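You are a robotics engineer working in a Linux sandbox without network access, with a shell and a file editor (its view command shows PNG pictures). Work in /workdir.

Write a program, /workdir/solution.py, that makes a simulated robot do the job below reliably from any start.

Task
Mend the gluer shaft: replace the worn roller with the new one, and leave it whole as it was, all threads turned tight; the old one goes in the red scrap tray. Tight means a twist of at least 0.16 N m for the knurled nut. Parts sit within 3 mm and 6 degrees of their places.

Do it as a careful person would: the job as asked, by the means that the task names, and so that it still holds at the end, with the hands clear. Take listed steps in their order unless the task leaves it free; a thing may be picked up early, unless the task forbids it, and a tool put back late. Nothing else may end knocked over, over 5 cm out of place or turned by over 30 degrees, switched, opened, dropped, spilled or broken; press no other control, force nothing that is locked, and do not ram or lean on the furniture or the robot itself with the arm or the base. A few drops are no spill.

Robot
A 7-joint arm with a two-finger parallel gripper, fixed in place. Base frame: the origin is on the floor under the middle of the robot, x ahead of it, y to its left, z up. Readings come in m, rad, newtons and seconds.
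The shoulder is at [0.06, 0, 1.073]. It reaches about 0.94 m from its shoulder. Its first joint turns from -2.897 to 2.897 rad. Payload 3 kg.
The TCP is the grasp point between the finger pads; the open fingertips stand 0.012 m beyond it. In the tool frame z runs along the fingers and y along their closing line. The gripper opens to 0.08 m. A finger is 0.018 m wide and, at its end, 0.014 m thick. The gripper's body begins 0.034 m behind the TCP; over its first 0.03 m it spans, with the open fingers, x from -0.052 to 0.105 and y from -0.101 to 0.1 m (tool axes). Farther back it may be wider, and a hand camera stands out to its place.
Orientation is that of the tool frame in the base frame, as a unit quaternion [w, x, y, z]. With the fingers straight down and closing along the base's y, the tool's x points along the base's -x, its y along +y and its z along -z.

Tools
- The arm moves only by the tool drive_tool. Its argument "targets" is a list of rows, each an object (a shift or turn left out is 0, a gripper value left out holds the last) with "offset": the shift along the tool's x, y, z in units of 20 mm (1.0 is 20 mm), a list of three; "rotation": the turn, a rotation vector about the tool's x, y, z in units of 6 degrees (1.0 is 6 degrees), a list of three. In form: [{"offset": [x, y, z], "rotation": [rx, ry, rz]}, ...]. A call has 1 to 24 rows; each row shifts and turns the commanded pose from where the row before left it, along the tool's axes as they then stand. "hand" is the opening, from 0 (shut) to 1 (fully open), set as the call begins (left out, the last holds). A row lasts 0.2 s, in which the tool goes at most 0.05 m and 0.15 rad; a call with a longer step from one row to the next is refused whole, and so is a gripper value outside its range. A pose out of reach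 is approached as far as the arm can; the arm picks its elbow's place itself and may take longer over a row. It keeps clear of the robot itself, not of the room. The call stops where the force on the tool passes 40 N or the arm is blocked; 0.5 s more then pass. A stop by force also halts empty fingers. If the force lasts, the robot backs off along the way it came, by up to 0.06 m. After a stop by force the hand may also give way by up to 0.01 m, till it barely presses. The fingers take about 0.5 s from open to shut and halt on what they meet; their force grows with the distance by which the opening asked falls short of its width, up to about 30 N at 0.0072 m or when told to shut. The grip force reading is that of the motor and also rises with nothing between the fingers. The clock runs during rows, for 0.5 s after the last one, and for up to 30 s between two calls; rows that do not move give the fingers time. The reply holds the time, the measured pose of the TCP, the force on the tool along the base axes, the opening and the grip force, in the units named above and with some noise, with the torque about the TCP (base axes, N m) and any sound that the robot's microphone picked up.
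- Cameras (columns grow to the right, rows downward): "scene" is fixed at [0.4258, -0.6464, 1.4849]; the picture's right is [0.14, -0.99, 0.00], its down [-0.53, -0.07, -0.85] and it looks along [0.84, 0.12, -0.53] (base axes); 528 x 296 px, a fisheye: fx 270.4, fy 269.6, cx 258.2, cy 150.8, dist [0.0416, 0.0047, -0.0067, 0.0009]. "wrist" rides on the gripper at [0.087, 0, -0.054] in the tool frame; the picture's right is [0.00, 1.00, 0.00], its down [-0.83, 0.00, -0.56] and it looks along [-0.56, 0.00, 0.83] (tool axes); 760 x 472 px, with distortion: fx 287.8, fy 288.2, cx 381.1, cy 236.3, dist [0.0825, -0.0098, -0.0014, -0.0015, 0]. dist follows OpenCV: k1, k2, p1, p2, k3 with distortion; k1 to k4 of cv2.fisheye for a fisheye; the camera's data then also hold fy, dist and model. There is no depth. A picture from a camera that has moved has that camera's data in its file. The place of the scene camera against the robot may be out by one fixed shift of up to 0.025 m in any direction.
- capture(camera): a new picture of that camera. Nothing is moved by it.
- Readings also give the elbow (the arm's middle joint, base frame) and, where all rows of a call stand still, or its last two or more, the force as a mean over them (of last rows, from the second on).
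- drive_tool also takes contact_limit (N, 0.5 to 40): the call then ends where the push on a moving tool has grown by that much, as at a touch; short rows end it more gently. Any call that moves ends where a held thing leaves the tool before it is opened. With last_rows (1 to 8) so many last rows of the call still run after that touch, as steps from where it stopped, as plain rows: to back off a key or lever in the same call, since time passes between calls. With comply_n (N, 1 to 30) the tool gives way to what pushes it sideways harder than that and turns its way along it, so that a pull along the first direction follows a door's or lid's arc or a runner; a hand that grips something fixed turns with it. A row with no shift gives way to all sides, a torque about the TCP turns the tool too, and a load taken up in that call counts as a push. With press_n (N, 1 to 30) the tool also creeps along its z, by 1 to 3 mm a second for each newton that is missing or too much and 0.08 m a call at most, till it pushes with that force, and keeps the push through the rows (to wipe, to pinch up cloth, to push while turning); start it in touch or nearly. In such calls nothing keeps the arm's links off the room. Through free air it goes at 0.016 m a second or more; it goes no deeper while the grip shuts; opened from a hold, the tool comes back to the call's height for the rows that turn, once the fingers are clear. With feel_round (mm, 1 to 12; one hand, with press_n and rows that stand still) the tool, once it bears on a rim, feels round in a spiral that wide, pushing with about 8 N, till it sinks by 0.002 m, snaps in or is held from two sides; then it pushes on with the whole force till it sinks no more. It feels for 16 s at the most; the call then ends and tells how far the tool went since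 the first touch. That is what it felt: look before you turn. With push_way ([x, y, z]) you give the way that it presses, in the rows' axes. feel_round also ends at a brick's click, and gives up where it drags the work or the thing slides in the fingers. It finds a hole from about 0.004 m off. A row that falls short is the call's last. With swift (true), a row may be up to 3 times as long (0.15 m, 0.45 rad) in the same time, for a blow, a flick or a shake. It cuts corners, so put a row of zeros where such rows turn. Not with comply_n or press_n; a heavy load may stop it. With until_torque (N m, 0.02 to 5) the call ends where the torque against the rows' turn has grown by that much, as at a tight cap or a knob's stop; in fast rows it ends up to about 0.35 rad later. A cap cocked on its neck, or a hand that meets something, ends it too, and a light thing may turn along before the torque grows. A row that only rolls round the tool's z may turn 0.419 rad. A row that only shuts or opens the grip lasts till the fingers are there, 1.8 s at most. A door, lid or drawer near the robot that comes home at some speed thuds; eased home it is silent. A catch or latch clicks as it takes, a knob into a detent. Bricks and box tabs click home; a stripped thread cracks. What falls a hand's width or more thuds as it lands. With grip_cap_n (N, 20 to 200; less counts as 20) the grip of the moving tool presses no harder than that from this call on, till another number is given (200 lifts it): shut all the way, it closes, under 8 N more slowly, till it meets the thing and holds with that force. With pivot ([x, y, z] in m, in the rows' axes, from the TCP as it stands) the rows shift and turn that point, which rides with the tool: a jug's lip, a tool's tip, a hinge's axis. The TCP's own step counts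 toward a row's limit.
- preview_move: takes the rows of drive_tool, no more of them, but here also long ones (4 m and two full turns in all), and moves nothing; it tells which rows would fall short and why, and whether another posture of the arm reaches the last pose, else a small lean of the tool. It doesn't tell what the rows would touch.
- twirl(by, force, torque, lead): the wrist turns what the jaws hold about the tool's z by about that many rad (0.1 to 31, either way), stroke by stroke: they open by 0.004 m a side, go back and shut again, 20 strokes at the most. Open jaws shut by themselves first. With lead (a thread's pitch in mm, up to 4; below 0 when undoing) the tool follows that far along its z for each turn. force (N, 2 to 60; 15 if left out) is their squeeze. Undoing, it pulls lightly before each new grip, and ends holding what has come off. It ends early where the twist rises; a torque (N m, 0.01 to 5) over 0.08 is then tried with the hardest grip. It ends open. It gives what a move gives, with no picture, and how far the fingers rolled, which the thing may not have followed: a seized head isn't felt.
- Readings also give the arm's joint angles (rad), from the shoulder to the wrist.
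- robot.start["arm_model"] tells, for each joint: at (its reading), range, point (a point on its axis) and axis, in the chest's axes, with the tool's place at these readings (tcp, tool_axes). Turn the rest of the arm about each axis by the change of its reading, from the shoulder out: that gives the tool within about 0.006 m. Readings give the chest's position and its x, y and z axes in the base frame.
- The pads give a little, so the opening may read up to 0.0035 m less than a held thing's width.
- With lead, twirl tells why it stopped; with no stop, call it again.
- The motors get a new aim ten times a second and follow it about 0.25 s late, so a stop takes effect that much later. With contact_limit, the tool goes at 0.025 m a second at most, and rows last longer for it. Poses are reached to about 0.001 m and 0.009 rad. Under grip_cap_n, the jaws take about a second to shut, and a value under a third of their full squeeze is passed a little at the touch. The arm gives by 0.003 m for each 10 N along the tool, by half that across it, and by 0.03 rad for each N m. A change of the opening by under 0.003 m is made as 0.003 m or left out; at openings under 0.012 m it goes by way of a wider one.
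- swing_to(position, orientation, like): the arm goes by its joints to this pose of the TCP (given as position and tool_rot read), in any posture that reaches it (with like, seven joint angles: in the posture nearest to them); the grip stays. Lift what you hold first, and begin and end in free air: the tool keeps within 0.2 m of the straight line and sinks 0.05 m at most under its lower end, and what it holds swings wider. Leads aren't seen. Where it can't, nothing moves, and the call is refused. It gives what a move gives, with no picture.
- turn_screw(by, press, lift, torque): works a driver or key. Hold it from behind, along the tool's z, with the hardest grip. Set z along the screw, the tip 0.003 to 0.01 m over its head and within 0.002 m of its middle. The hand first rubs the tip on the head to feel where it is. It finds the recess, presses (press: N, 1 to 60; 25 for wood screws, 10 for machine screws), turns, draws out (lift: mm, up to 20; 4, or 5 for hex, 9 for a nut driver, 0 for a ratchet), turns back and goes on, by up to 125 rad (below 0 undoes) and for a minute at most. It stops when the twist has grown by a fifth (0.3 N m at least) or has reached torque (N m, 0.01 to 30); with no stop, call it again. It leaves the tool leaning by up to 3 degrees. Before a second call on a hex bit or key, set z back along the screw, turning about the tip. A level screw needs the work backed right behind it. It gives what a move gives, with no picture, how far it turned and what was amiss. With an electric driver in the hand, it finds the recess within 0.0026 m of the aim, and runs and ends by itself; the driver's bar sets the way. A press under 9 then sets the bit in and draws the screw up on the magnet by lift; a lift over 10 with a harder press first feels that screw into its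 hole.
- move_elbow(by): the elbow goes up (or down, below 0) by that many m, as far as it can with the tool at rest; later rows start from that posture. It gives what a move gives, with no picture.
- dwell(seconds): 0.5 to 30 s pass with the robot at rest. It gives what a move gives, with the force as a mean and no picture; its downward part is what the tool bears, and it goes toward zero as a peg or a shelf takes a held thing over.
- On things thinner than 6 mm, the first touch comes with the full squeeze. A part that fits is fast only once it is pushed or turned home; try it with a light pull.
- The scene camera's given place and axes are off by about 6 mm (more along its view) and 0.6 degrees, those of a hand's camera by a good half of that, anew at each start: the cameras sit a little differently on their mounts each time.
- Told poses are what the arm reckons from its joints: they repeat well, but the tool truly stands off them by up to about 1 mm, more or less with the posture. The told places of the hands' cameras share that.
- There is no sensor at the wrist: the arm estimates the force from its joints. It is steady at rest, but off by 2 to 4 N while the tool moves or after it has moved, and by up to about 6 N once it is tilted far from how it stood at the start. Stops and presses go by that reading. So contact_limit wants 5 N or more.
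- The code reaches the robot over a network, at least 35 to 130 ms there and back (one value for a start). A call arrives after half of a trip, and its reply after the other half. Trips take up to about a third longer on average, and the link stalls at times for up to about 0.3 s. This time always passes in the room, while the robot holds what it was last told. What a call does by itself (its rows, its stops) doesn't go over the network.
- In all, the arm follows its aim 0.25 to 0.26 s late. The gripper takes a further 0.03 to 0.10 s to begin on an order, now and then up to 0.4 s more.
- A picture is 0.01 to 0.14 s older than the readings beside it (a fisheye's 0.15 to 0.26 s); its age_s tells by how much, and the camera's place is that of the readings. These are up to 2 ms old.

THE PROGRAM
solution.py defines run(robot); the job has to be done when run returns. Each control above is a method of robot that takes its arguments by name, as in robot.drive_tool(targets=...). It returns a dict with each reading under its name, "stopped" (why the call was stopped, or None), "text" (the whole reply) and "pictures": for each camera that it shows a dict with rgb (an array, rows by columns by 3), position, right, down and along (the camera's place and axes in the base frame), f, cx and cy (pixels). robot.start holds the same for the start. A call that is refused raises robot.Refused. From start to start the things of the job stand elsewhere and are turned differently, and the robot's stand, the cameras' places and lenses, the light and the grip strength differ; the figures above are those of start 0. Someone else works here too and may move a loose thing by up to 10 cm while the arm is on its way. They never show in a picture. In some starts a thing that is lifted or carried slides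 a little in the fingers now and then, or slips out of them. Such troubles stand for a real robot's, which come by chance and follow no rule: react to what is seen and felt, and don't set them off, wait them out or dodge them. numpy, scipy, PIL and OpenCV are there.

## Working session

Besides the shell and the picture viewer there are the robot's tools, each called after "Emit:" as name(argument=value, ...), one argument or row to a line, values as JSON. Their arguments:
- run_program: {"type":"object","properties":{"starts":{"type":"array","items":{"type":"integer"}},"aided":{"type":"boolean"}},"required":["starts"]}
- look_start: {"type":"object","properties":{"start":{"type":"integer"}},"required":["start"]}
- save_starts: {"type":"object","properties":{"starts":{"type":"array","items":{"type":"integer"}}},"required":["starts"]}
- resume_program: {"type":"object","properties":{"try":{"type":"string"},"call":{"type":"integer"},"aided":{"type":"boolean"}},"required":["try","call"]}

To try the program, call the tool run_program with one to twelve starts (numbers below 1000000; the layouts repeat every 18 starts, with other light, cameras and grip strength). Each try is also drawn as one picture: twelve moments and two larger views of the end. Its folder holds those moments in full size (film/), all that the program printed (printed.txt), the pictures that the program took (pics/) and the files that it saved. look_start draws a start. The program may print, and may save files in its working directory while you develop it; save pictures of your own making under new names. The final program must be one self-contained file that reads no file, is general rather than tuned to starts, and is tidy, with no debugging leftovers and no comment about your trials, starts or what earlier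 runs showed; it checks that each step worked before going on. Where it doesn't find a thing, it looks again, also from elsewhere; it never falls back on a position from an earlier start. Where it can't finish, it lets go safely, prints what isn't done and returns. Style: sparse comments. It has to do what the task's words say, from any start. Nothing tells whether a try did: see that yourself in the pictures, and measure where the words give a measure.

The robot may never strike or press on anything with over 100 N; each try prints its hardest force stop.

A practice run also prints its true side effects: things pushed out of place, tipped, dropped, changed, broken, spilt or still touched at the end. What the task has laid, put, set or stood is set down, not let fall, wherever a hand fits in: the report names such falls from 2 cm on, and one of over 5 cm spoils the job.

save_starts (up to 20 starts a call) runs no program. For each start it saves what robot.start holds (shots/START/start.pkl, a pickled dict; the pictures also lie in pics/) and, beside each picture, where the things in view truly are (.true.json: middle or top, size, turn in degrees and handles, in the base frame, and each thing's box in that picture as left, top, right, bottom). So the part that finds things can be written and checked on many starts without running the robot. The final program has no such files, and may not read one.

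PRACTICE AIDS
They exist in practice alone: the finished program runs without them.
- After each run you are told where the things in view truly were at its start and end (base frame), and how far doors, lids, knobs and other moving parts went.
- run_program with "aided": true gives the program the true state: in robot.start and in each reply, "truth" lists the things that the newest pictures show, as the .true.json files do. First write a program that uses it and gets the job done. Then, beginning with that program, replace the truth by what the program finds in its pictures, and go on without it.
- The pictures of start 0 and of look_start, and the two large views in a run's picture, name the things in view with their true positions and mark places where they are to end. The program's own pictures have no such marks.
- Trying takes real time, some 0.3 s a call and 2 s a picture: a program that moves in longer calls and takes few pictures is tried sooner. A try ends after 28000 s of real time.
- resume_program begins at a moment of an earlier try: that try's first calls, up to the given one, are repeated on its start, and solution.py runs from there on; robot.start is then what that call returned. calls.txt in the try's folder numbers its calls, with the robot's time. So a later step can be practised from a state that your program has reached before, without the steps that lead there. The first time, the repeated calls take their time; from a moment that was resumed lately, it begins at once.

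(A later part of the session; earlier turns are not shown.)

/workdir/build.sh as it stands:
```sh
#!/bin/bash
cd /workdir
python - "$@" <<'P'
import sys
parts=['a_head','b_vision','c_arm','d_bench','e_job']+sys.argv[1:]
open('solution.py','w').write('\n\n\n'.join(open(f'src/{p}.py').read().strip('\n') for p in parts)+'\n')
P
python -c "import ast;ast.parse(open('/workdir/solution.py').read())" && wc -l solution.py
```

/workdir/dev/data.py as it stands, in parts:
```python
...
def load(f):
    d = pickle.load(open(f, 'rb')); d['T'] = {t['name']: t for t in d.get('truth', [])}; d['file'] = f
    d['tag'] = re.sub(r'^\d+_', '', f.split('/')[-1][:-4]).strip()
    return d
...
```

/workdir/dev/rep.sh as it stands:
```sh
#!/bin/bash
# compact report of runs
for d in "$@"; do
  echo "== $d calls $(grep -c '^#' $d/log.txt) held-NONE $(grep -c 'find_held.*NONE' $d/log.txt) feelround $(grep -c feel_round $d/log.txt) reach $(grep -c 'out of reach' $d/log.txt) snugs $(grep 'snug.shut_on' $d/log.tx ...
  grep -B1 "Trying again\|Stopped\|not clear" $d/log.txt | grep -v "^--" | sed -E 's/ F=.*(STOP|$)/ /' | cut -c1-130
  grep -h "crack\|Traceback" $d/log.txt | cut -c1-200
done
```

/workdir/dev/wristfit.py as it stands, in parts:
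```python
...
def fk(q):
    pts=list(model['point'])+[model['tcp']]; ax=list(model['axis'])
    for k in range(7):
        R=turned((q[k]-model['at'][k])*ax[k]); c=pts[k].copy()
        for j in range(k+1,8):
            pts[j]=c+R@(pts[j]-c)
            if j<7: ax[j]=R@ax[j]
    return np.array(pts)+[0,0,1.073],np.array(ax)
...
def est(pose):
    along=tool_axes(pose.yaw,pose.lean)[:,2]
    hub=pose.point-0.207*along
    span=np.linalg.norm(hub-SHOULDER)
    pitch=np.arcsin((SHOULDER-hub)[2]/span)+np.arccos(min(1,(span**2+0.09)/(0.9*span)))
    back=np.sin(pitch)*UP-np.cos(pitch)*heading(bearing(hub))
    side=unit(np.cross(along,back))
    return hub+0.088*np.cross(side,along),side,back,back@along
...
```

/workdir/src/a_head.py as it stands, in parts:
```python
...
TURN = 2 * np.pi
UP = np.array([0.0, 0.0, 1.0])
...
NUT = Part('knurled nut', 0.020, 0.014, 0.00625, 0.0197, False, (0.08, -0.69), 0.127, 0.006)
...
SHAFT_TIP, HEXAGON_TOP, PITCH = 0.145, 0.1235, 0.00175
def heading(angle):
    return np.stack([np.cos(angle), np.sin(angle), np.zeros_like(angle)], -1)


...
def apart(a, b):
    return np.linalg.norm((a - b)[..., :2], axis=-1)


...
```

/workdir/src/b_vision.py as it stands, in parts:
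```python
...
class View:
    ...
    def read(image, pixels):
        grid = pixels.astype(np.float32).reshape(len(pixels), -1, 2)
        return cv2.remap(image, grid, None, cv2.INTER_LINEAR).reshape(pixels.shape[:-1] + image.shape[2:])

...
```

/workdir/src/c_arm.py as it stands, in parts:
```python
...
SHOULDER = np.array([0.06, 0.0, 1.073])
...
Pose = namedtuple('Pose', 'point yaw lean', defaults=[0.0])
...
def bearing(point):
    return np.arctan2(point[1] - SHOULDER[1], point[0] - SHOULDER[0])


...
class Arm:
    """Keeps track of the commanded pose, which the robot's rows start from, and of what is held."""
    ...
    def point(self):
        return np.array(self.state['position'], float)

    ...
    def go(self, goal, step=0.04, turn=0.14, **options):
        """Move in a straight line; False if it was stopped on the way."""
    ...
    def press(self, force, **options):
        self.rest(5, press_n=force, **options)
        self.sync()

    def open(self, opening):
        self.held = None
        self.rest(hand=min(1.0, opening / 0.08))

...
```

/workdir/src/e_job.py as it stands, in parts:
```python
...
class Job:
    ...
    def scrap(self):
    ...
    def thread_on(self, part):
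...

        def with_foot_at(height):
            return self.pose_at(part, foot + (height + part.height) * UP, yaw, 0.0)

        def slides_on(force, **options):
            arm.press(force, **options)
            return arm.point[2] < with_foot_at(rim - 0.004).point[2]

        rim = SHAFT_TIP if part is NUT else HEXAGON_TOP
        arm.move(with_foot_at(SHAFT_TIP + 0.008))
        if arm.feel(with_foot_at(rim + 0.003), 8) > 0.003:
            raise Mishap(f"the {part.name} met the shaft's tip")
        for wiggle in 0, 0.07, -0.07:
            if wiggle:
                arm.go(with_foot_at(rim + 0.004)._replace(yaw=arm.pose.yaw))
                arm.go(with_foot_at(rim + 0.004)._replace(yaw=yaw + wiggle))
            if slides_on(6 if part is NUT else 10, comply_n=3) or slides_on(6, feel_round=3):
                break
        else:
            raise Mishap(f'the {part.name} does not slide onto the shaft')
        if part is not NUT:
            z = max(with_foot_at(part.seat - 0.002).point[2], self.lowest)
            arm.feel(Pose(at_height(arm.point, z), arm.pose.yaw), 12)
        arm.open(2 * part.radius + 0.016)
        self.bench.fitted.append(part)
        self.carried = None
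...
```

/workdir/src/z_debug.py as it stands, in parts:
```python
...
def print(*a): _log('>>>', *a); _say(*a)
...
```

```bash
cd /workdir; cat src/z_exp.py; cat src/z_resume_nut.py; sed -n 136,141p runs/038_start118/calls.txt | cut -c1-250; grep -n "^#13[5-9]\|^#14[0-2]" runs/038_start118/log.txt | cut -c1-200
```

```text
def run(robot):
    arm = Arm(robot)
    f = open('log.txt', 'w', buffering=1)
    np.set_printoptions(precision=2, suppress=True)
    model = {k: np.array(v) for k, v in robot.start['arm_model'].items()}
    from PIL import Image
    def swing(joints):
        point, axes = model['tcp'], model['tool_axes'].T
        for centre, turn in list(zip(model['point'], model['axis'] * (joints - model['at'])[:, None]))[::-1]:
            point, axes = centre + turned(turn) @ (point - centre), turned(turn) @ axes
        try:
            arm.state = robot.swing_to(position=(point + robot.start['chest position']).tolist(), orientation=np.roll(Rotation.from_matrix(axes).as_quat(), 1).tolist(), like=joints.tolist())
            print(joints, arm.state['joint angles'], arm.state['position'], arm.state['stopped'], file=f); return True
        except robot.Refused as e: print(joints, point, 'REF', e, file=f)
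    q = np.array(arm.state['joint angles'])
    away = q + [0.6, 0, 0, 0, 0, 0, 0]
    route = np.array([q, away, [away[0], 0, 3.2 - away[0], 0.4, 0, 1.2, 0], [1, 0, 0, 0.4, 0, 1.2, 0], [1, -0.3, 0, 2.2, 0, 1.25, 0]])
    for a, b in zip(route, route[1:]):
        for j in np.linspace(a, b, 4)[1:]: swing(j)
        Image.fromarray(robot.capture(camera='wrist')['pictures']['wrist']['rgb']).save(f'v{arm.state["time"]:05.1f}.png')
_ji = Job.__init__
def _ji2(self, robot):
    _ji(self, robot)
    def pre():
        self.arm.open(0.07); self.arm.move(raised(self.arm.pose, 0.96)); self.survey(); self.bench.fitted = [NEW, SLEEVE, NUT]
    self.todo = [('pre', pre)] + self.todo[6:]
Job.__init__ = _ji2
136 213.5 s drive_tool
137 215.0 s drive_tool
138 220.1 s drive_tool
139 221.1 s drive_tool
140 222.0 s drive_tool
141 222.9 s drive_tool
166:#135 210.1 refit.thread_on n=1  p=[0.4067, 0.549, 0.9135] F=[0.1, 1.0, 0.4] Tz=0.06 w=0.0552 g=25.7 q3=0.045  
167:#136 213.5 refit.thread_on.feel n=14 {'contact_limit': 8} p=[0.4069, 0.5484, 0.8859] F=[-0.6, -0.5, 0.2] Tz=0.16 w=0.0552 g=26.0 q3=0.047  
168:#137 215.0 refit.thread_on.slides_on.press.rest n=5 {'press_n': 10, 'comply_n': 3} p=[0.4071, 0.5486, 0.883] F=[-1.9, -2.9, 8.8] Tz=0.1 w=0.0552 g=26.6 q3=0.047  
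169:#138 220.1 refit.thread_on.slides_on.press.rest n=5 {'press_n': 6, 'feel_round': 3} p=[0.4061, 0.5475, 0.8501] F=[1.0, 1.7, 1.0] Tz=0.15 w=0.0552 g=26.2 q3=0.047 STOP stopped in row 5: the force o
170:#139 221.1 refit.thread_on.feel n=2 {'contact_limit': 12} p=[0.4065, 0.5481, 0.8529] F=[1.2, -0.5, 0.7] Tz=0.17 w=0.0552 g=25.8 q3=0.049  
171:#140 222.0 refit.thread_on.open.rest n=1 {'hand': 0.9000000000000001} p=[0.4065, 0.5481, 0.853] F=[1.1, -0.7, 1.5] Tz=0.17 w=0.0722 g=0.1 q3=0.049  
172:#141 222.9 refit.thread_on n=2 {'hand': 1.0} p=[0.406, 0.5481, 0.8993] F=[-0.4, 0.8, -0.1] Tz=0.07 w=0.0799 g=0.0 q3=0.058  
173:#142 SHOT 21 refit.gap.look
```

```bash
cd /workdir; cat > src/z_exp.py <<'P'
def run(robot):
    arm = Arm(robot)
    f = open('log.txt', 'w', buffering=1)
    np.set_printoptions(precision=4, suppress=True)
    def show(t): print(t, arm.state['time'], arm.point, arm.state['ft_force'], arm.state['torque'], arm.state['stopped'], file=f)
    show('start')
    z0 = arm.pose
    for opts in dict(comply_n=3), dict(comply_n=1.5):
        arm.press(10, **opts); show(opts)
        if arm.point[2] < 0.878:
            arm.go(z0._replace(point=z0.point + 0.004 * UP), step=0.005); show('back'); arm.press(10); show('plain')
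    try:
        arm.press(6, feel_round=3, contact_limit=15); show('feel+limit'); print(arm.state['text'], file=f)
    except robot.Refused as e: print(e, file=f)
P
./build.sh z_exp
```

```text
1394 solution.py
```

Emit:
resume_program(
  try="038_start118",
  call=137,
)

```text
start 118: the program ran to its end; ended at 229 s after 7 calls; force stops 0; side effects: shaft orange is still touched; picture: runs/039_start118/film.png
truly, at the start (base frame, m): belt roller middle [0.407, 0.548, 0.793], turned -45.0 degrees; new roller middle [0.575, 0.588, 0.751], turned 100.0 degrees; long spacer sleeve middle [0.407, 0.548, 0.853], turned -45.0 degrees; knurled nut middle [0.407, 0.548, 0.874], turned -45.0 degrees; worn roller middle [0.407, 0.548, 0.829], turned -45.0 degrees; red scrap tray top [0.544, 0.349, 0.744], turned -41.0 degrees
truly, at the end (base frame, m): belt roller middle [0.407, 0.548, 0.793], turned -45.0 degrees; short spacer sleeve middle [0.407, 0.548, 0.811], turned -45.0 degrees; new roller middle [0.407, 0.548, 0.84], turned 135.0 degrees; long spacer sleeve middle [0.262, 0.654, 0.753], turned -29.0 degrees; knurled nut middle [0.242, 0.476, 0.747], turned 89.0 degrees; worn roller middle [0.545, 0.348, 0.755], turned -26.0 degrees; red scrap tray top [0.544, 0.349, 0.744], turned -41.0 degrees; scrap tray middle [0.544, 0.349, 0.752], turned -41.0 degrees; leaflet middle [0.617, 0.811, 0.873], turned -44.0 degrees
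```

```bash
cd /workdir; cat runs/039_start118/log.txt | cut -c1-420
```

```text
start 215.0 [0.4071 0.5485 0.8832] [-1.9, -2.9, 8.8] [-0.1, -0.15, 0.1] None
{'comply_n': 3} 216.6 [0.4063 0.5479 0.8774] [-0.3, 1.0, -0.7] [-0.18, -0.22, -0.01] None
back 217.5 [0.4073 0.5488 0.8875] [1.3, -0.2, -0.9] [0.02, -0.2, -0.11] None
plain 219.1 [0.4073 0.5488 0.8836] [-1.0, -2.5, 8.4] [-0.07, -0.14, -0.07] None
{'comply_n': 1.5} 220.6 [0.4067 0.5479 0.8723] [-0.1, 0.6, 0.1] [0.11, -0.03, 0.11] None
back 221.8 [0.4074 0.5486 0.8879] [0.7, 1.5, -0.2] [-0.14, 0.0, -0.02] None
plain 223.3 [0.4069 0.5486 0.8829] [-1.4, -2.4, 8.0] [-0.14, 0.04, 0.05] None
feel+limit 228.7 [0.4062 0.5477 0.8501] [-1.2, 0.4, 0.3] [0.03, -0.29, 0.15] stopped in row 5: it sank and bears again, or is held from two sides; the commanded pose is now the measured one
time: 228.7
position: [0.4062, 0.5477, 0.8501]
tool_rot: [0.023, -0.669, 0.743, 0.007]
ft_force: [-1.2, 0.4, 0.3]
mean force: [-0.93, -0.23, 1.85]
torque: [0.03, -0.29, 0.15]
grip_width: 0.0552
grip_force: 25.6
joint angles: [0.955, 0.572, 0.054, 1.873, -0.049, 0.649, -0.429]
elbow: [0.1951, 0.199, 1.2939]
joints allow a turn about the tool's z of: [3.142, -3.665]
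the tool went since the first touch: [-0.0008, -0.0009, -0.0327]
chest position: [0.0001, 0.0, 1.0729]
chest axes: [[1.0, 0.0, 0.0], [0.0, 1.0, 0.0], [0.0, 0.0, 1.0]]
stopped in row 5: it sank and bears again, or is held from two sides; the commanded pose is now the measured one
```

```bash
cd /workdir; python - <<'P'
p='src/e_job.py'; s=open(p).read()
s=s.replace("""            if slides_on(6 if part is NUT else 10, comply_n=3) or slides_on(6, feel_round=3):
""","""            if any(slides_on(push, comply_n=give) for give in (3, 3, 2)) or slides_on(6, feel_round=3):
""")
s=s.replace("""        rim = SHAFT_TIP if part is NUT else HEXAGON_TOP
""","""        rim, push = (SHAFT_TIP, 6) if part is NUT else (HEXAGON_TOP, 10)
""")
open(p,'w').write(s)
P
./build.sh z_debug
```

```text
1451 solution.py
```

Emit:
run_program(
  starts=[119,120,121,122,123,124,125,126,128],
  aided=true,
)

```text
start 119: the program ran to its end; ended at 454 s after 288 calls; force stops 0; side effects: none; picture: runs/040_start119/film.png
truly, at the start (base frame, m): belt roller middle [0.477, 0.477, 0.793], turned -45.0 degrees; new roller middle [0.343, 0.436, 0.751], turned -72.0 degrees; long spacer sleeve middle [0.477, 0.477, 0.853], turned -45.0 degrees; knurled nut middle [0.477, 0.477, 0.874], turned -45.0 degrees; worn roller middle [0.477, 0.477, 0.829], turned -45.0 degrees; red scrap tray top [0.626, 0.369, 0.744], turned -155.0 degrees
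truly, at the end (base frame, m): belt roller middle [0.477, 0.477, 0.793], turned -45.0 degrees; new roller middle [0.477, 0.477, 0.829], turned -45.0 degrees; long spacer sleeve middle [0.478, 0.478, 0.853], turned -46.0 degrees; knurled nut middle [0.477, 0.477, 0.874], turned 92.0 degrees; worn roller middle [0.626, 0.369, 0.755], turned -10.0 degrees; red scrap tray top [0.626, 0.369, 0.744], turned -155.0 degrees; scrap tray middle [0.626, 0.369, 0.752], turned -155.0 degrees; leaflet middle [0.752, 0.646, 0.873], turned -38.0 degrees
The new roller is on the shaft, the nut is tight and the worn roller is in the scrap tray.

start 120: the program ran to its end; ended at 1993 s after 1392 calls; force stops 0; side effects: shaft worn was dropped, not set down; picture: runs/040_start120/film.png
truly, at the start (base frame, m): shaft collar middle [0.689, 0.336, 0.776], turned -45.0 degrees; belt roller middle [0.689, 0.336, 0.793], turned -45.0 degrees; short spacer sleeve middle [0.689, 0.336, 0.811], turned -45.0 degrees; new roller middle [0.799, 0.161, 0.751], turned 114.0 degrees; long spacer sleeve middle [0.689, 0.336, 0.853], turned -45.0 degrees; knurled nut middle [0.689, 0.336, 0.874], turned -45.0 degrees; worn roller middle [0.689, 0.336, 0.829], turned -45.0 degrees; red scrap tray top [0.877, 0.269, 0.744], turned -45.0 degrees
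truly, at the end (base frame, m): shaft collar middle [0.689, 0.336, 0.776], turned -45.0 degrees; belt roller middle [0.689, 0.336, 0.793], turned -45.0 degrees; short spacer sleeve middle [0.689, 0.336, 0.811], turned -45.0 degrees; new roller middle [0.689, 0.336, 0.829], turned 135.0 degrees; long spacer sleeve middle [0.689, 0.336, 0.853], turned -47.0 degrees; knurled nut middle [0.689, 0.336, 0.874], turned 1.0 degrees; worn roller middle [0.513, 0.331, 0.751], turned -107.0 degrees; red scrap tray top [0.877, 0.269, 0.744], turned -45.0 degrees; scrap tray middle [0.877, 0.269, 0.752], turned -45.0 degrees
Trying again: the worn roller slipped out of the fingers.
Trying again: the worn roller slipped out of the fingers.
Trying again: the worn roller slipped out of the fingers.
Trying again: the worn roller slipped out of the fingers.
Trying again: the worn roller slipped out of the fingers.
Trying again: the worn roller slipped out of the fingers.
Trying again: the worn roller is not in the tray.
Trying again: the worn roller slipped out of the fingers.
Trying again: the worn roller is not in the tray.
Trying again: the worn roller slipped out of the fingers.
Trying again: the worn roller slipped out of the fingers.
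Trying again: the worn roller slipped out of the fingers.
Trying again: the worn roller is not in the tray.
Trying again: the worn roller is not in the tray.
Trying again: the worn roller slipped out of the fingers.
Trying again: the worn roller slipped out of the fingers.
Trying again: the worn roller slipped out of the fingers.
Trying again: the worn roller is not in the tray.
Trying again: the worn roller slipped out of the fingers.
Trying again: the worn roller slipped out of the fingers.
Stopped: the worn roller slipped out of the fingers. Not done: see that the worn roller is in the tray.

start 121: the program ran to its end; ended at 400 s after 266 calls; force stops 0; side effects: none; picture: runs/040_start121/film.png
truly, at the start (base frame, m): shaft collar middle [0.725, 0.0, 0.776], turned -90.0 degrees; belt roller middle [0.725, 0.0, 0.793], turned -90.0 degrees; short spacer sleeve middle [0.725, 0.0, 0.811], turned -90.0 degrees; new roller middle [0.614, -0.088, 0.751], turned -39.0 degrees; long spacer sleeve middle [0.725, 0.0, 0.853], turned -90.0 degrees; knurled nut middle [0.725, 0.0, 0.874], turned -90.0 degrees; worn roller middle [0.725, 0.0, 0.829], turned -90.0 degrees; red scrap tray top [0.81, -0.18, 0.744], turned -90.0 degrees
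truly, at the end (base frame, m): belt roller middle [0.725, 0.0, 0.793], turned -90.0 degrees; new roller middle [0.725, 0.0, 0.829], turned -31.0 degrees; long spacer sleeve middle [0.726, 0.0, 0.853], turned -90.0 degrees; knurled nut middle [0.725, 0.0, 0.874], turned -38.0 degrees; worn roller middle [0.812, -0.184, 0.755], turned -63.0 degrees; red scrap tray top [0.811, -0.18, 0.744], turned -90.0 degrees; scrap tray middle [0.811, -0.18, 0.752], turned -90.0 degrees; leaflet middle [1.078, -0.12, 0.873], turned -96.0 degrees
The new roller is on the shaft, the nut is tight and the worn roller is in the scrap tray.

start 122: the program ran to its end; ended at 387 s after 269 calls; force stops 0; side effects: none; picture: runs/040_start122/film.png
truly, at the start (base frame, m): shaft collar middle [0.675, 0.4, 0.776], turned -90.0 degrees; belt roller middle [0.675, 0.4, 0.793], turned -90.0 degrees; short spacer sleeve middle [0.675, 0.4, 0.811], turned -90.0 degrees; new roller middle [0.611, 0.221, 0.751], turned 143.0 degrees; long spacer sleeve middle [0.675, 0.4, 0.853], turned -90.0 degrees; knurled nut middle [0.675, 0.4, 0.874], turned -90.0 degrees; worn roller middle [0.675, 0.4, 0.829], turned -90.0 degrees; red scrap tray top [0.76, 0.22, 0.744], turned -90.0 degrees
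truly, at the end (base frame, m): shaft collar middle [0.675, 0.4, 0.776], turned -90.0 degrees; belt roller middle [0.675, 0.4, 0.793], turned -90.0 degrees; short spacer sleeve middle [0.675, 0.4, 0.811], turned -90.0 degrees; new roller middle [0.675, 0.4, 0.829], turned 150.0 degrees; long spacer sleeve middle [0.675, 0.4, 0.853], turned -90.0 degrees; knurled nut middle [0.675, 0.4, 0.874], turned 44.0 degrees; worn roller middle [0.758, 0.219, 0.755], turned -85.0 degrees; red scrap tray top [0.76, 0.219, 0.744], turned -90.0 degrees; scrap tray middle [0.76, 0.219, 0.752], turned -90.0 degrees; leaflet middle [0.851, 0.531, 0.873], turned -85.0 degrees
The new roller is on the shaft, the nut is tight and the worn roller is in the scrap tray.

start 123: the program ran to its end; ended at 387 s after 253 calls; force stops 0; side effects: none; picture: runs/040_start123/film.png
truly, at the start (base frame, m): shaft collar middle [0.477, 0.548, 0.776], turned -45.0 degrees; belt roller middle [0.477, 0.548, 0.793], turned -45.0 degrees; short spacer sleeve middle [0.477, 0.548, 0.811], turned -45.0 degrees; new roller middle [0.481, 0.413, 0.751], turned -90.0 degrees; long spacer sleeve middle [0.477, 0.548, 0.853], turned -45.0 degrees; knurled nut middle [0.477, 0.548, 0.874], turned -45.0 degrees; worn roller middle [0.477, 0.548, 0.829], turned -45.0 degrees; red scrap tray top [0.665, 0.481, 0.744], turned -45.0 degrees
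truly, at the end (base frame, m): shaft collar middle [0.477, 0.548, 0.776], turned -45.0 degrees; belt roller middle [0.477, 0.548, 0.793], turned -45.0 degrees; short spacer sleeve middle [0.477, 0.548, 0.811], turned -45.0 degrees; new roller middle [0.477, 0.548, 0.829], turned -105.0 degrees; long spacer sleeve middle [0.478, 0.548, 0.853], turned -46.0 degrees; knurled nut middle [0.477, 0.548, 0.874], turned 85.0 degrees; worn roller middle [0.666, 0.477, 0.755], turned -28.0 degrees; red scrap tray top [0.665, 0.481, 0.744], turned -45.0 degrees; scrap tray middle [0.665, 0.481, 0.752], turned -45.0 degrees; leaflet middle [0.681, 0.807, 0.873], turned -53.0 degrees
The new roller is on the shaft, the nut is tight and the worn roller is in the scrap tray.

start 124: the program ran to its end; ended at 405 s after 280 calls; force stops 0; side effects: none; picture: runs/040_start124/film.png
truly, at the start (base frame, m): belt roller middle [0.194, 0.69, 0.793], turned -45.0 degrees; new roller middle [0.283, 0.622, 0.751], turned 31.0 degrees; long spacer sleeve middle [0.194, 0.69, 0.853], turned -45.0 degrees; knurled nut middle [0.194, 0.69, 0.874], turned -45.0 degrees; worn roller middle [0.194, 0.69, 0.829], turned -45.0 degrees; red scrap tray top [0.324, 0.48, 0.744], turned 47.0 degrees; scrap tray middle [0.324, 0.48, 0.752], turned 47.0 degrees
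truly, at the end (base frame, m): shaft collar middle [0.194, 0.69, 0.776], turned -45.0 degrees; belt roller middle [0.194, 0.69, 0.793], turned -45.0 degrees; short spacer sleeve middle [0.194, 0.69, 0.811], turned -45.0 degrees; new roller middle [0.194, 0.69, 0.829], turned 15.0 degrees; long spacer sleeve middle [0.194, 0.689, 0.853], turned -48.0 degrees; knurled nut middle [0.194, 0.69, 0.874], turned 71.0 degrees; worn roller middle [0.324, 0.48, 0.755], turned -104.0 degrees; red scrap tray top [0.324, 0.48, 0.744], turned 47.0 degrees; scrap tray middle [0.324, 0.48, 0.752], turned 47.0 degrees
Trying again: the spacer sleeve slipped out of the fingers.
The new roller is on the shaft, the nut is tight and the worn roller is in the scrap tray.

start 125: the program ran to its end; ended at 432 s after 273 calls; force stops 0; side effects: none; picture: runs/040_start125/film.png
truly, at the start (base frame, m): shaft collar middle [0.548, 0.548, 0.776], turned -45.0 degrees; belt roller middle [0.548, 0.548, 0.793], turned -45.0 degrees; short spacer sleeve middle [0.548, 0.548, 0.811], turned -45.0 degrees; new roller middle [0.609, 0.351, 0.751], turned -162.0 degrees; long spacer sleeve middle [0.548, 0.548, 0.853], turned -45.0 degrees; knurled nut middle [0.548, 0.548, 0.874], turned -45.0 degrees; worn roller middle [0.548, 0.548, 0.829], turned -45.0 degrees; red scrap tray top [0.735, 0.481, 0.744], turned -45.0 degrees
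truly, at the end (base frame, m): shaft collar middle [0.548, 0.548, 0.776], turned -45.0 degrees; belt roller middle [0.548, 0.548, 0.793], turned -45.0 degrees; short spacer sleeve middle [0.548, 0.548, 0.811], turned -45.0 degrees; new roller middle [0.548, 0.548, 0.829], turned -165.0 degrees; long spacer sleeve middle [0.549, 0.548, 0.853], turned -46.0 degrees; knurled nut middle [0.548, 0.548, 0.874], turned 14.0 degrees; worn roller middle [0.736, 0.481, 0.755], turned -27.0 degrees; red scrap tray top [0.735, 0.481, 0.744], turned -45.0 degrees; scrap tray middle [0.735, 0.481, 0.752], turned -45.0 degrees; leaflet middle [0.727, 0.722, 0.873], turned -45.0 degrees
The new roller is on the shaft, the nut is tight and the worn roller is in the scrap tray.

start 126: the program ran to its end; ended at 1517 s after 1048 calls; force stops 1, the hardest at 47 N; side effects: none; picture: runs/040_start126/film.png
truly, at the start (base frame, m): shaft collar middle [0.689, 0.336, 0.776], turned -45.0 degrees; belt roller middle [0.689, 0.336, 0.793], turned -45.0 degrees; short spacer sleeve middle [0.689, 0.336, 0.811], turned -45.0 degrees; new roller middle [0.773, 0.122, 0.751], turned 125.0 degrees; long spacer sleeve middle [0.689, 0.336, 0.853], turned -45.0 degrees; knurled nut middle [0.689, 0.336, 0.874], turned -45.0 degrees; worn roller middle [0.689, 0.336, 0.829], turned -45.0 degrees; red scrap tray top [0.877, 0.269, 0.744], turned -45.0 degrees
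truly, at the end (base frame, m): shaft collar middle [0.69, 0.336, 0.776], turned -45.0 degrees; belt roller middle [0.69, 0.336, 0.793], turned -45.0 degrees; short spacer sleeve middle [0.69, 0.336, 0.811], turned -45.0 degrees; new roller middle [0.773, 0.122, 0.751], turned 125.0 degrees; long spacer sleeve middle [0.569, 0.471, 0.753], turned -30.0 degrees; knurled nut middle [0.525, 0.262, 0.747], turned 73.0 degrees; worn roller middle [0.634, 0.165, 0.751], turned -59.0 degrees; red scrap tray top [0.877, 0.269, 0.744], turned -45.0 degrees; scrap tray middle [0.877, 0.269, 0.752], turned -45.0 degrees
Trying again: the worn roller is not in the tray.
Trying again: the worn roller is not in the tray.
Trying again: the worn roller is not in the tray.
Trying again: the worn roller is not in the tray.
Trying again: the worn roller is not in the tray.
Trying again: the worn roller is not in the tray.
Trying again: the worn roller is not in the tray.
Trying again: the worn roller is not in the tray.
Trying again: the worn roller is not in the tray.
Trying again: the worn roller is not in the tray.
Stopped: the worn roller is not in the tray. Not done: scrap the worn roller, fit the new roller, put back the sleeve, put back the nut, tighten the nut, see that the worn roller is in the tray.

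start 128: the program ran to its end; ended at 489 s after 335 calls; force stops 0; side effects: none; picture: runs/040_start128/film.png
truly, at the start (base frame, m): shaft collar middle [0.675, 0.05, 0.776], turned -90.0 degrees; belt roller middle [0.675, 0.05, 0.793], turned -90.0 degrees; short spacer sleeve middle [0.675, 0.05, 0.811], turned -90.0 degrees; new roller middle [0.601, -0.075, 0.751], turned -86.0 degrees; long spacer sleeve middle [0.675, 0.05, 0.853], turned -90.0 degrees; knurled nut middle [0.675, 0.05, 0.874], turned -90.0 degrees; worn roller middle [0.675, 0.05, 0.829], turned -90.0 degrees; red scrap tray top [0.76, -0.13, 0.744], turned -90.0 degrees
truly, at the end (base frame, m): shaft collar middle [0.675, 0.05, 0.776], turned -90.0 degrees; belt roller middle [0.675, 0.05, 0.793], turned -90.0 degrees; short spacer sleeve middle [0.675, 0.049, 0.811], turned -90.0 degrees; new roller middle [0.675, 0.05, 0.829], turned -90.0 degrees; long spacer sleeve middle [0.675, 0.051, 0.853], turned -90.0 degrees; knurled nut middle [0.675, 0.05, 0.874], turned -33.0 degrees; worn roller middle [0.761, -0.131, 0.755], turned -129.0 degrees; red scrap tray top [0.76, -0.13, 0.744], turned -90.0 degrees; scrap tray middle [0.76, -0.13, 0.752], turned -90.0 degrees; leaflet middle [0.994, 0.045, 0.873], turned -80.0 degrees
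Trying again: the worn roller slipped out of the fingers.
Trying again: the worn roller slipped out of the fingers.
The new roller is on the shaft, the nut is tight and the worn roller is in the scrap tray.
```

```bash
cd /workdir; grep "^ *approach\|Trying\|find_card\|40 N" runs/040_start126/log.txt | cut -c1-190 | head -24; echo; grep "^ *approach\|Trying\|find_card" runs/040_start120/log.txt | cut -c1-170 | head -24; grep -h "^ *approach worn" runs/038_start108/log.txt
```

```text
      find_card Place(point=array([0.9323, 0.4433, 0.7401]), yaw=np.float64(0.69)) (0.4s)
      approach knurled nut [0.525  0.2637 0.7541] turn 0.02 lean 0.0 open 0.06 room 0.0910 spare 0.251
      approach spacer sleeve [0.569  0.4706 0.7661] turn 0.02 lean 0.0 open 0.052000000000000005 room 0.0450 spare 0.097
      approach worn roller [0.6895 0.3369 0.8401] turn 2.35 lean 0.73 open 0.076 room 0.0706 spare 0.159
      approach worn roller [0.8766 0.2695 0.7661] None
      approach worn roller [0.6338 0.1657 0.7621] turn 2.35 lean 0.73 open 0.076 room 0.0301 spare 0.248
      approach worn roller [0.6339 0.1665 0.7621] turn 0.02 lean 0.0 open 0.076 room 0.0526 spare 0.191
      approach worn roller [0.8761 0.2684 0.7661] None
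      approach worn roller [0.6338 0.1657 0.7621] turn 0.02 lean 0.0 open 0.076 room 0.0531 spare 0.191
      approach worn roller [0.6343 0.1653 0.7621] turn 0.02 lean 0.0 open 0.076 room 0.0533 spare 0.191
      approach worn roller [0.8761 0.2682 0.7661] None
      approach worn roller [0.6338 0.1657 0.7621] turn 0.02 lean 0.0 open 0.076 room 0.0530 spare 0.191
      approach worn roller [0.6338 0.165  0.7621] turn 0.02 lean 0.0 open 0.076 room 0.0531 spare 0.191
      approach worn roller [0.8765 0.2685 0.7661] None
      approach worn roller [0.6338 0.1657 0.7621] turn 0.02 lean 0.0 open 0.076 room 0.0529 spare 0.191
      approach worn roller [0.6335 0.166  0.7621] turn 0.02 lean 0.0 open 0.076 room 0.0523 spare 0.191
      approach worn roller [0.8762 0.2684 0.7661] None
      approach worn roller [0.6338 0.1657 0.7621] turn 0.02 lean 0.0 open 0.076 room 0.0530 spare 0.191
      approach worn roller [0.6341 0.1658 0.7621] turn 0.02 lean 0.0 open 0.076 room 0.0531 spare 0.191
      approach worn roller [0.8761 0.2685 0.7661] None
      approach worn roller [0.6338 0.1657 0.7621] turn 0.02 lean 0.0 open 0.076 room 0.0530 spare 0.191
      approach worn roller [0.6329 0.1653 0.7621] turn 0.02 lean 0.0 open 0.076 room 0.0525 spare 0.192
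>>> Trying again: the worn roller is not in the tray.
      approach worn roller [0.8764 0.2685 0.7661] None

      find_card Place(point=array([0.8773, 0.4773, 0.7392]), yaw=np.float64(0.6)) (0.6s)
      approach knurled nut [0.509  0.3364 0.7532] turn 0.02 lean 0.0 open 0.06 room 0.0717 spare 0.225
      approach spacer sleeve [0.5686 0.4701 0.7652] turn 0.02 lean 0.0 open 0.052000000000000005 room 0.0450 spare 0.098
      approach worn roller [0.689  0.3364 0.8399] turn 2.35 lean 0.73 open 0.076 room 0.0713 spare 0.160
      approach worn roller [0.8749 0.2683 0.7652] None
      approach worn roller [0.599  0.1805 0.7612] turn 2.35 lean 0.73 open 0.076 room 0.0444 spare 0.274
      approach worn roller [0.5985 0.1798 0.7612] turn 0.02 lean 0.0 open 0.076 room 0.0671 spare 0.220
      approach worn roller [0.8763 0.2684 0.7652] None
      approach worn roller [0.599  0.1805 0.7612] turn 0.02 lean 0.0 open 0.076 room 0.0677 spare 0.219
      approach worn roller [0.5995 0.1818 0.7612] turn 0.02 lean 0.0 open 0.076 room 0.0672 spare 0.218
      approach worn roller [0.8765 0.2685 0.7652] None
      approach worn roller [0.599  0.1805 0.7612] turn 0.02 lean 0.0 open 0.076 room 0.0679 spare 0.219
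      approach worn roller [0.5993 0.1815 0.7612] turn 0.02 lean 0.0 open 0.076 room 0.0670 spare 0.219
>>> Trying again: the worn roller slipped out of the fingers.
      approach worn roller [0.6042 0.1803 0.7612] turn 0.02 lean 0.0 open 0.076 room 0.0701 spare 0.214
      approach worn roller [0.876  0.2683 0.7652] None
      approach worn roller [0.599  0.1805 0.7612] turn 0.02 lean 0.0 open 0.076 room 0.0678 spare 0.219
      approach worn roller [0.5996 0.1811 0.7612] turn 0.02 lean 0.0 open 0.076 room 0.0676 spare 0.218
      approach worn roller [0.8761 0.268  0.7652] None
      approach worn roller [0.599  0.1805 0.7612] turn 0.02 lean 0.0 open 0.076 room 0.0676 spare 0.219
>>> Trying again: the worn roller slipped out of the fingers.
      approach worn roller [0.5968 0.1829 0.7612] turn 0.02 lean 0.0 open 0.076 room 0.0649 spare 0.220
      approach worn roller [0.8767 0.2687 0.7652] None
      approach worn roller [0.599  0.1805 0.7612] turn 0.02 lean 0.0 open 0.076 room 0.0677 spare 0.219
      approach worn roller [0.6897 0.3365 0.8403] turn 2.35 lean 0.73 open 0.076 room 0.0710 spare 0.159
      approach worn roller [0.8776 0.2681 0.7659] turn 3.25 lean 0.73 open 0.064 room 0.0023 spare 0.023
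```

```bash
cd /workdir; cat > /tmp/t2.py <<'P'
import sys; sys.path.insert(0,'/workdir'); sys.path.insert(0,'/workdir/dev')
import os; os.chdir('/tmp'); 
import importlib
os.chdir('/workdir')
from wristfit import *
seen=set()
for f in sorted(glob.glob('runs/0[234]*/*scrap.pkl')):
    d=pickle.load(open(f,'rb')).get('last')
    if not d or 'joint angles' not in d: continue
    ax=Rotation.from_quat(np.roll(d['tool_rot'],-1)).as_matrix()
    pose=Pose(np.array(d['position']),np.arctan2(-ax[0,1],ax[1,1]),np.arctan2(ax[2,0],-ax[2,2]))
    W,side,back,c=est(pose)
    if c>-0.75: continue
    key=(round(pose.lean,1),round(((pose.yaw-bearing(pose.point))%TURN)/.18),round(apart(pose.point,SHOULDER)/.05))
    if key in seen: continue
    seen.add(key)
    P,A=fk(d['joint angles'])
    perp=heading(bearing(pose.point)+TURN/4)
    print(f[5:17],f'lean {pose.lean:.2f} turn {(pose.yaw-bearing(pose.point))%TURN:.2f} r {apart(pose.point,SHOULDER):.2f} z {pose.point[2]:.2f} q {np.array(d["joint angles"])[2:7].round(2)} c {c:.2f} true c {-A[4]@A[6]:.2f} dW {np.linalg.norm(W-P[5]):.3f} side.ax6 {side@A[5]:.2f} perp.ax6 {perp@A[5]:.2f}')
P
./build.sh; python /tmp/t2.py | head -40; python - <<'P'
import pickle,numpy as np
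np.set_printoptions(precision=3,suppress=True)
m=pickle.load(open('/workdir/shots/0/start.pkl','rb'))['arm_model']
for k,v in m.items(): print(k,np.array(v))
P
```

```text
1378 solution.py
020_start9/2 lean 0.00 turn 0.02 r 0.49 z 0.80 q [ 0.18  2.4  -0.2   0.36  0.13] c -0.76 true c -0.93 dW 0.012 side.ax6 0.99 perp.ax6 0.99
021_start39/ lean 0.73 turn 3.26 r 0.73 z 0.93 q [ 0.36  1.83 -1.07 -0.02 -2.41] c -0.96 true c -1.00 dW 0.096 side.ax6 0.40 perp.ax6 0.68
021_start39/ lean 0.73 turn 3.11 r 0.75 z 0.99 q [ 0.29  1.82 -0.84  0.11 -2.44] c -0.92 true c -0.99 dW 0.052 side.ax6 0.83 perp.ax6 0.78
021_start40/ lean 0.74 turn 3.10 r 0.62 z 0.99 q [-0.06  2.21 -1.38 -0.1  -1.86] c -0.97 true c -0.99 dW 0.094 side.ax6 0.44 perp.ax6 0.31
021_start42/ lean 0.74 turn 2.89 r 0.77 z 0.93 q [ 0.08  1.67 -1.14  0.18 -1.9 ] c -0.92 true c -0.98 dW 0.043 side.ax6 0.88 perp.ax6 0.49
021_start42/ lean 0.73 turn 2.35 r 0.54 z 0.93 q [-0.02  2.39 -1.42  0.53 -1.04] c -0.76 true c -0.86 dW 0.025 side.ax6 0.96 perp.ax6 0.11
021_start44/ lean 0.00 turn 0.02 r 0.37 z 0.80 q [-0.1   2.78  0.1   0.18 -0.08] c -0.84 true c -0.98 dW 0.006 side.ax6 1.00 perp.ax6 1.00
021_start50/ lean 0.73 turn 2.53 r 0.73 z 0.93 q [-0.08  1.79 -1.14  0.4  -1.52] c -0.80 true c -0.92 dW 0.024 side.ax6 0.96 perp.ax6 0.39
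021_start51/ lean 0.73 turn 2.71 r 0.77 z 0.93 q [-0.03  1.66 -1.07  0.29 -1.76] c -0.86 true c -0.96 dW 0.029 side.ax6 0.95 perp.ax6 0.48
023_start39/ lean 0.73 turn 3.27 r 0.61 z 0.93 q [-0.45  2.29 -0.97 -0.41 -2.33] c -0.99 true c -0.92 dW 0.130 side.ax6 -0.08 perp.ax6 0.62
023_start51/ lean 0.73 turn 2.84 r 0.65 z 0.93 q [-0.12  2.04 -1.6   0.1  -1.35] c -0.95 true c -0.99 dW 0.055 side.ax6 0.80 perp.ax6 0.01
023_start71/ lean 0.73 turn 2.84 r 0.70 z 0.93 q [-0.07  1.89 -1.36  0.12 -1.6 ] c -0.94 true c -0.99 dW 0.047 side.ax6 0.86 perp.ax6 0.24
023_start71/ lean 0.73 turn 2.89 r 0.82 z 0.93 q [ 0.19  1.42 -0.98  0.29 -2.12] c -0.88 true c -0.96 dW 0.036 side.ax6 0.92 perp.ax6 0.67
038_start108 lean 0.73 turn 3.25 r 0.86 z 0.93 q [ 0.56  1.26 -0.84  0.29 -2.8 ] c -0.87 true c -0.96 dW 0.052 side.ax6 0.83 perp.ax6 0.91
038_start109 lean 0.73 turn 3.05 r 0.63 z 0.93 q [ 0.02  2.   -2.03 -0.04 -1.15] c -0.99 true c -1.00 dW 0.115 side.ax6 0.15 perp.ax6 -0.35
038_start110 lean 0.72 turn 2.84 r 0.59 z 0.93 q [-0.15  2.22 -1.84  0.12 -1.11] c -0.95 true c -0.99 dW 0.062 side.ax6 0.76 perp.ax6 -0.22
038_start118 lean 0.73 turn 3.05 r 0.47 z 0.93 q [ 0.29  2.46 -2.76  0.06 -0.36] c -1.00 true c -1.00 dW 0.125 side.ax6 -0.02 perp.ax6 -0.91
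040_start122 lean 0.73 turn 2.62 r 0.62 z 0.93 q [-0.15  2.16 -1.51  0.28 -1.23] c -0.88 true c -0.96 dW 0.036 side.ax6 0.92 perp.ax6 0.06
040_start125 lean 0.73 turn 2.89 r 0.83 z 0.93 q [ 0.16  1.42 -0.95  0.28 -2.14] c -0.88 true c -0.96 dW 0.034 side.ax6 0.92 perp.ax6 0.68
040_start126 lean 0.73 turn 2.35 r 0.60 z 0.93 q [-0.12  2.22 -1.32  0.51 -1.14] c -0.75 true c -0.87 dW 0.024 side.ax6 0.96 perp.ax6 0.19
at [ 0.041 -0.494  0.01   2.459  0.006  1.177  0.048]
range [[-2.862  2.862]
 [-1.728  1.728]
 [-2.862  2.862]
 [ 0.105  3.037]
 [-2.862  2.862]
 [-0.576  3.124]
 [-3.648  2.077]]
point [[ 0.06   0.     0.   ]
 [ 0.06   0.     0.   ]
 [-0.09  -0.006  0.278]
 [-0.017 -0.002  0.317]
 [ 0.369  0.017  0.246]
 [ 0.369  0.017  0.246]
 [ 0.457  0.021  0.139]]
axis [[ 0.     0.     1.   ]
 [-0.041  0.999  0.   ]
 [-0.473 -0.019  0.881]
 [-0.05   0.999 -0.005]
 [ 0.922  0.044 -0.384]
 [-0.048  0.999  0.001]
 [-0.001  0.001 -1.   ]]
slides [False False False False False False False]
tcp [0.457 0.021 0.039]
tool_axes [[-1.     0.     0.001]
 [ 0.     1.     0.001]
 [-0.001  0.001 -1.   ]]
```

```bash
cd /workdir; grep -B3 -A3 "passed its limit" runs/040_start126/log.txt | cut -c1-230; dev/rep.sh runs/040_start1{19,21,22,23,24,25,28}; grep -B2 "slipped" runs/040_start120/log.txt | grep "^#" | cut -c1-110 | awk 'NR%2==0' | head -20
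```

```text
#209 SHOT 42 scrap.pick.scan.look
      find_standing worn roller [0.6337 0.1651 0.7624] share 0.92 err [0.7 1.1 0.4] yaw -0.5 truetilt 0 (0.0s)
#210 328.3 scrap.pick.grip.feel n=21 {'contact_limit': 8} p=[0.6335, 0.1644, 0.7567] F=[0.2, -0.6, 1.8] Tz=0.12 w=0.0761 g=0.2 q3=-0.082  
#211 329.1 scrap.pick.grip.shut_on.rest n=1 {'hand': 0.0, 'grip_cap_n': 200} p=[0.6335, 0.1644, 0.7569] F=[0.6, -0.2, 3.2] Tz=0.0 w=0.0557 g=41.3 q3=-0.08 STOP stopped in row 1: the force on the tool passed its limit at 47 N (the 
#212 330.9 scrap.pick.rise n=6  p=[0.6334, 0.1648, 0.929] F=[0.1, -0.7, -1.8] Tz=-0.05 w=0.0559 g=1.5 q3=-0.11  
      approach worn roller [0.8759 0.2682 0.7661] None
      approach worn roller [0.6338 0.1657 0.7621] turn 0.02 lean 0.0 open 0.076 room 0.0529 spare 0.191
== runs/040_start119 calls 266 held-NONE 0 feelround 0 reach 0 snugs 1 gaps 0.32
== runs/040_start121 calls 249 held-NONE 0 feelround 0 reach 0 snugs 2 gaps 0.15
== runs/040_start122 calls 252 held-NONE 0 feelround 0 reach 0 snugs 2 gaps 0.61
== runs/040_start123 calls 236 held-NONE 0 feelround 0 reach 0 snugs 1 gaps 0.51
== runs/040_start124 calls 262 held-NONE 0 feelround 0 reach 0 snugs 1 gaps -0.3
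#84 138.1 set_aside.free.take_off.lift_off n=1  p=[0.1936, 0.6898, 0.9292] 
>>> Trying again: the spacer sleeve slipped out of the fingers.
== runs/040_start125 calls 255 held-NONE 0 feelround 1 reach 0 snugs 1 gaps 0.44
== runs/040_start128 calls 309 held-NONE 0 feelround 0 reach 0 snugs 1 gaps 0.33
#142 236.9 scrap.pick.rise n=6  p=[0.692, 0.2292, 0.8598] 
>>> Trying again: the worn roller slipped out of the fingers.
#158 257.7 scrap.pick.rise n=6  p=[0.6931, 0.2285, 0.8606] 
>>> Trying again: the worn roller slipped out of the fingers.
#157 264.9 scrap.pick.rise n=6  p=[0.599, 0.1813, 0.8665] F=[0.1, -1.3, -0.1] Tz=-0.05 w=0.0 g=22.2 q3=-0.066 
#224 356.3 scrap.pick.grip.shut_on.rest n=1 {'hand': 0.0, 'grip_cap_n': 200} p=[0.6002, 0.1822, 0.7556] F=[-0.
#256 400.8 scrap.pick.grip.shut_on.rest n=1 {'hand': 0.0, 'grip_cap_n': 200} p=[0.5996, 0.1809, 0.7562] F=[-0.
#319 491.2 scrap.pick.grip.shut_on.rest n=1 {'hand': 0.0, 'grip_cap_n': 200} p=[0.5996, 0.1813, 0.756] F=[0.4,
#335 512.3 scrap.pick.grip.shut_on.rest n=1 {'hand': 0.0, 'grip_cap_n': 200} p=[0.5997, 0.1813, 0.7566] F=[0.7
#504 764.4 scrap.pick.grip.shut_on.rest n=1 {'hand': 0.0, 'grip_cap_n': 200} p=[0.5993, 0.1806, 0.756] F=[-0.4
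#634 955.5 scrap.park.set_down n=4  p=[0.6006, 0.1813, 0.7904] F=[1.2, 0.0, 0.8] Tz=-0.29 w=0.0 g=22.0 q3=0.12
#875 1290.4 check_tray.scrap.pick.grip.shut_on.rest n=1 {'hand': 0.0, 'grip_cap_n': 200} p=[0.508, 0.336, 0.75
#1098 1594.6 check_tray.scrap.pick.grip.shut_on.rest n=1 {'hand': 0.0, 'grip_cap_n': 200} p=[0.5101, 0.3368, 0
#1117 1620.2 check_tray.scrap.pick.grip.shut_on.rest n=1 {'hand': 0.0, 'grip_cap_n': 200} p=[0.5115, 0.3342, 0
#1184 1709.0 check_tray.scrap.pick.grip.shut_on.rest n=1 {'hand': 0.0, 'grip_cap_n': 200} p=[0.5099, 0.3371, 0
#1320 1893.3 check_tray.scrap.pick.grip.shut_on.rest n=1 {'hand': 0.0, 'grip_cap_n': 200} p=[0.5088, 0.338, 0.
#1389 1988.8 check_tray.scrap.pick.grip.shut_on.rest n=1 {'hand': 0.0, 'grip_cap_n': 200} p=[0.5088, 0.3371, 0
```

```bash
cd /workdir; grep -B4 "slipped" runs/040_start120/log.txt | grep "^#" | sed -E 's/scrap.pick.//; s/\{.hand.*200\}//' | cut -c1-190 | head -18; echo; grep -B4 "slipped" runs/040_start128/log.txt | sed -E 's/scrap.pick.//; s/\{.hand.*200\}//' | cut -c1-190; grep -A1 "grip.shut_on" runs/040_start126/log.txt | grep -o "w=.* g=[0-9.]*" | paste - - | awk '{print $2,$4}' | tr '\n' ';'
```

```text
#155 262.0 grip.feel n=21 {'contact_limit': 8} p=[0.5995, 0.1817, 0.7557] F=[-0.3, -2.1, 0.4] Tz=-0.16 w=0.0755 g=0.1 q3=-0.047  
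#156 263.5 grip.shut_on.rest n=1  p=[0.5994, 0.1813, 0.7558] F=[-0.9, -2.4, 0.4] Tz=-0.18 w=0.0561 g=28.4 q3=-0.051  
#157 264.9 rise n=6  p=[0.599, 0.1813, 0.8665] F=[0.1, -1.3, -0.1] Tz=-0.05 w=0.0 g=22.2 q3=-0.066 STOP stopped in row 4: the held thing left the tool; the commanded pose is  
#192 311.8 scrap.park.set_down n=4  p=[0.5995, 0.1802, 0.83] F=[-0.9, -0.9, 0.5] Tz=-0.1 w=0.0 g=20.1 q3=-0.056 STOP stopped in row 3: the held thing left the tool; the commanded pose is  ['
#223 354.8 grip.feel n=20 {'contact_limit': 8} p=[0.6003, 0.1822, 0.7556] F=[-0.8, -1.5, 0.5] Tz=-0.01 w=0.0762 g=0.1 q3=-0.04  
#224 356.3 grip.shut_on.rest n=1  p=[0.6002, 0.1822, 0.7556] F=[-0.9, -1.4, 0.4] Tz=0.01 w=0.0558 g=27.5 q3=-0.038  
#225 357.7 rise n=6  p=[0.5999, 0.1819, 0.8662] F=[-0.6, -1.9, -0.1] Tz=-0.2 w=0.0075 g=0.1 q3=-0.049 STOP stopped in row 4: the held thing left the tool; the commanded pose is  
#255 399.3 grip.feel n=21 {'contact_limit': 8} p=[0.5997, 0.1808, 0.7561] F=[-0.3, -1.3, 0.7] Tz=-0.05 w=0.0755 g=0.1 q3=-0.023  
#256 400.8 grip.shut_on.rest n=1  p=[0.5996, 0.1809, 0.7562] F=[-0.5, -1.3, 0.7] Tz=-0.06 w=0.0554 g=27.5 q3=-0.023  
#257 402.5 rise n=6  p=[0.6001, 0.1813, 0.9029] F=[-0.7, -0.5, 0.6] Tz=-0.11 w=0.0 g=17.2 q3=-0.028 STOP stopped in row 6: the held thing left the tool; the commanded pose is  ['heard: thud'
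#318 489.6 grip.feel n=21 {'contact_limit': 8} p=[0.5996, 0.1814, 0.7559] F=[0.3, -1.3, 0.9] Tz=-0.2 w=0.0758 g=0.1 q3=0.002  
#319 491.2 grip.shut_on.rest n=1  p=[0.5996, 0.1813, 0.756] F=[0.4, -1.2, 0.9] Tz=-0.2 w=0.0558 g=28.0 q3=0.002  
#320 492.5 rise n=6  p=[0.5993, 0.181, 0.8526] F=[-0.7, -0.3, -0.6] Tz=-0.13 w=0.0 g=21.5 q3=0.007 STOP stopped in row 4: the held thing left the tool; the commanded pose is  
#334 510.8 grip.feel n=21 {'contact_limit': 8} p=[0.5997, 0.1814, 0.7566] F=[0.9, -2.2, 1.4] Tz=-0.18 w=0.0762 g=0.1 q3=0.014  
#335 512.3 grip.shut_on.rest n=1  p=[0.5997, 0.1813, 0.7566] F=[0.7, -2.1, 1.0] Tz=-0.21 w=0.0554 g=28.1 q3=0.014  
#336 513.7 rise n=6  p=[0.599, 0.1811, 0.8603] F=[-1.2, -1.3, 0.2] Tz=-0.25 w=0.0 g=21.8 q3=0.024 STOP stopped in row 4: the held thing left the tool; the commanded pose is  
#503 762.9 grip.feel n=20 {'contact_limit': 8} p=[0.5993, 0.1804, 0.7556] F=[-0.5, -1.1, 2.3] Tz=0.01 w=0.0762 g=0.2 q3=0.096  
#504 764.4 grip.shut_on.rest n=1  p=[0.5993, 0.1806, 0.756] F=[-0.4, -1.1, 1.9] Tz=-0.07 w=0.0554 g=27.5 q3=0.105  

      find_standing worn roller [0.6923 0.2294 0.7618] share 0.88 err [-0.7 -0.6 -0.2] yaw 0.5 truetilt 0 (0.1s)
#140 234.1 grip.feel n=21 {'contact_limit': 8} p=[0.6923, 0.2295, 0.7566] F=[-0.7, 0.8, -0.5] Tz=0.07 w=0.0761 g=0.0 q3=0.086  
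#141 235.5 grip.shut_on.rest n=1  p=[0.6924, 0.2295, 0.7568] F=[-1.1, 0.7, -0.5] Tz=0.08 w=0.0552 g=37.9 q3=0.086  
#142 236.9 rise n=6  p=[0.692, 0.2292, 0.8598] F=[-1.1, 0.3, -0.3] Tz=0.06 w=0.0 g=27.9 q3=0.103 STOP stopped in row 4: the held thing left the tool; the commanded pose is  
>>> Trying again: the worn roller slipped out of the fingers.
--
      find_standing worn roller [0.6937 0.2281 0.7621] share 0.89 err [-0.3 -0.9  0.1] yaw -0.3 truetilt 0 (0.0s)
#156 254.9 grip.feel n=21 {'contact_limit': 8} p=[0.694, 0.2288, 0.7564] F=[-0.5, 0.9, 0.2] Tz=0.12 w=0.0761 g=0.0 q3=0.087  
#157 256.4 grip.shut_on.rest n=1  p=[0.6941, 0.2287, 0.7567] F=[-0.9, 1.1, 0.1] Tz=0.1 w=0.0557 g=38.2 q3=0.084  
#158 257.7 rise n=6  p=[0.6931, 0.2285, 0.8606] F=[-0.6, 1.6, 0.2] Tz=-0.03 w=0.0 g=9.2 q3=0.105 STOP stopped in row 4: the held thing left the tool; the commanded pose is  
>>> Trying again: the worn roller slipped out of the fingers.
g=40.8 g=40.5;g=42.0 g=40.7;g=40.9 g=41.0;g=40.8 g=41.4;g=41.3 g=41.1;g=41.6 g=40.9;g=41.1 g=41.0;g=41.1 g=41.3;g=41.2 g=40.8;g=41.3 g=1.5;g=40.7 g=40.9;g=40.8 g=41.5;g=40.7 g=41.4;g=40.9 g=41.3;g=40.5 g=41.5;g=41.2 g=41.3;g=41.3 g=40.7;g=40.8 g=41.1;g=40.8 g=41.4;g=41.3 g=41.0;g=41.4 g=40.6;g=40.8 g=41.0;g=40.8 g=40.8;g=41.4 g=41.6;g=40.6 g=41.5;g=41.2 g=41.0;g=40.7 g=41.4;g=40.9 g=40.5;g=40.0 g=41.1;g=41.3 g=41.2;g=40.8 g=41.1;g=41.2 g=41.6;g=41.4 g=41.0;g=40.9 g=41.2;g=40.5 g=40.8;g=41.0 g=41.3;g=41.4 g=41.2;g=40.7 g=41.1;g=41.5 g=41.3;g=41.5 g=41.3;g=40.9 g=40.8;g=40.8 g=40.7;g=40.9 g=40.9;g=41.0 g=40.7;g=41.1 g=41.2;g=40.9 g=41.3;g=41.3 g=40.7;g=40.3 g=40.2;g=41.1 g=41.3;g=40.9 g=40.9;g=40.8 g=41.2;g=41.0 g=41.4;g=41.0 g=41.0;g=40.8 g=41.0;g=41.1 g=41.3;g=41.0 g=41.4;g=41.0 g=41.4;g=40.3 g=41.0;g=41.3 g=41.3;g=40.1 g=41.4;g=41.1 g=41.5;g=41.4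 g=41.0;g=41.1 g=41.1;
```

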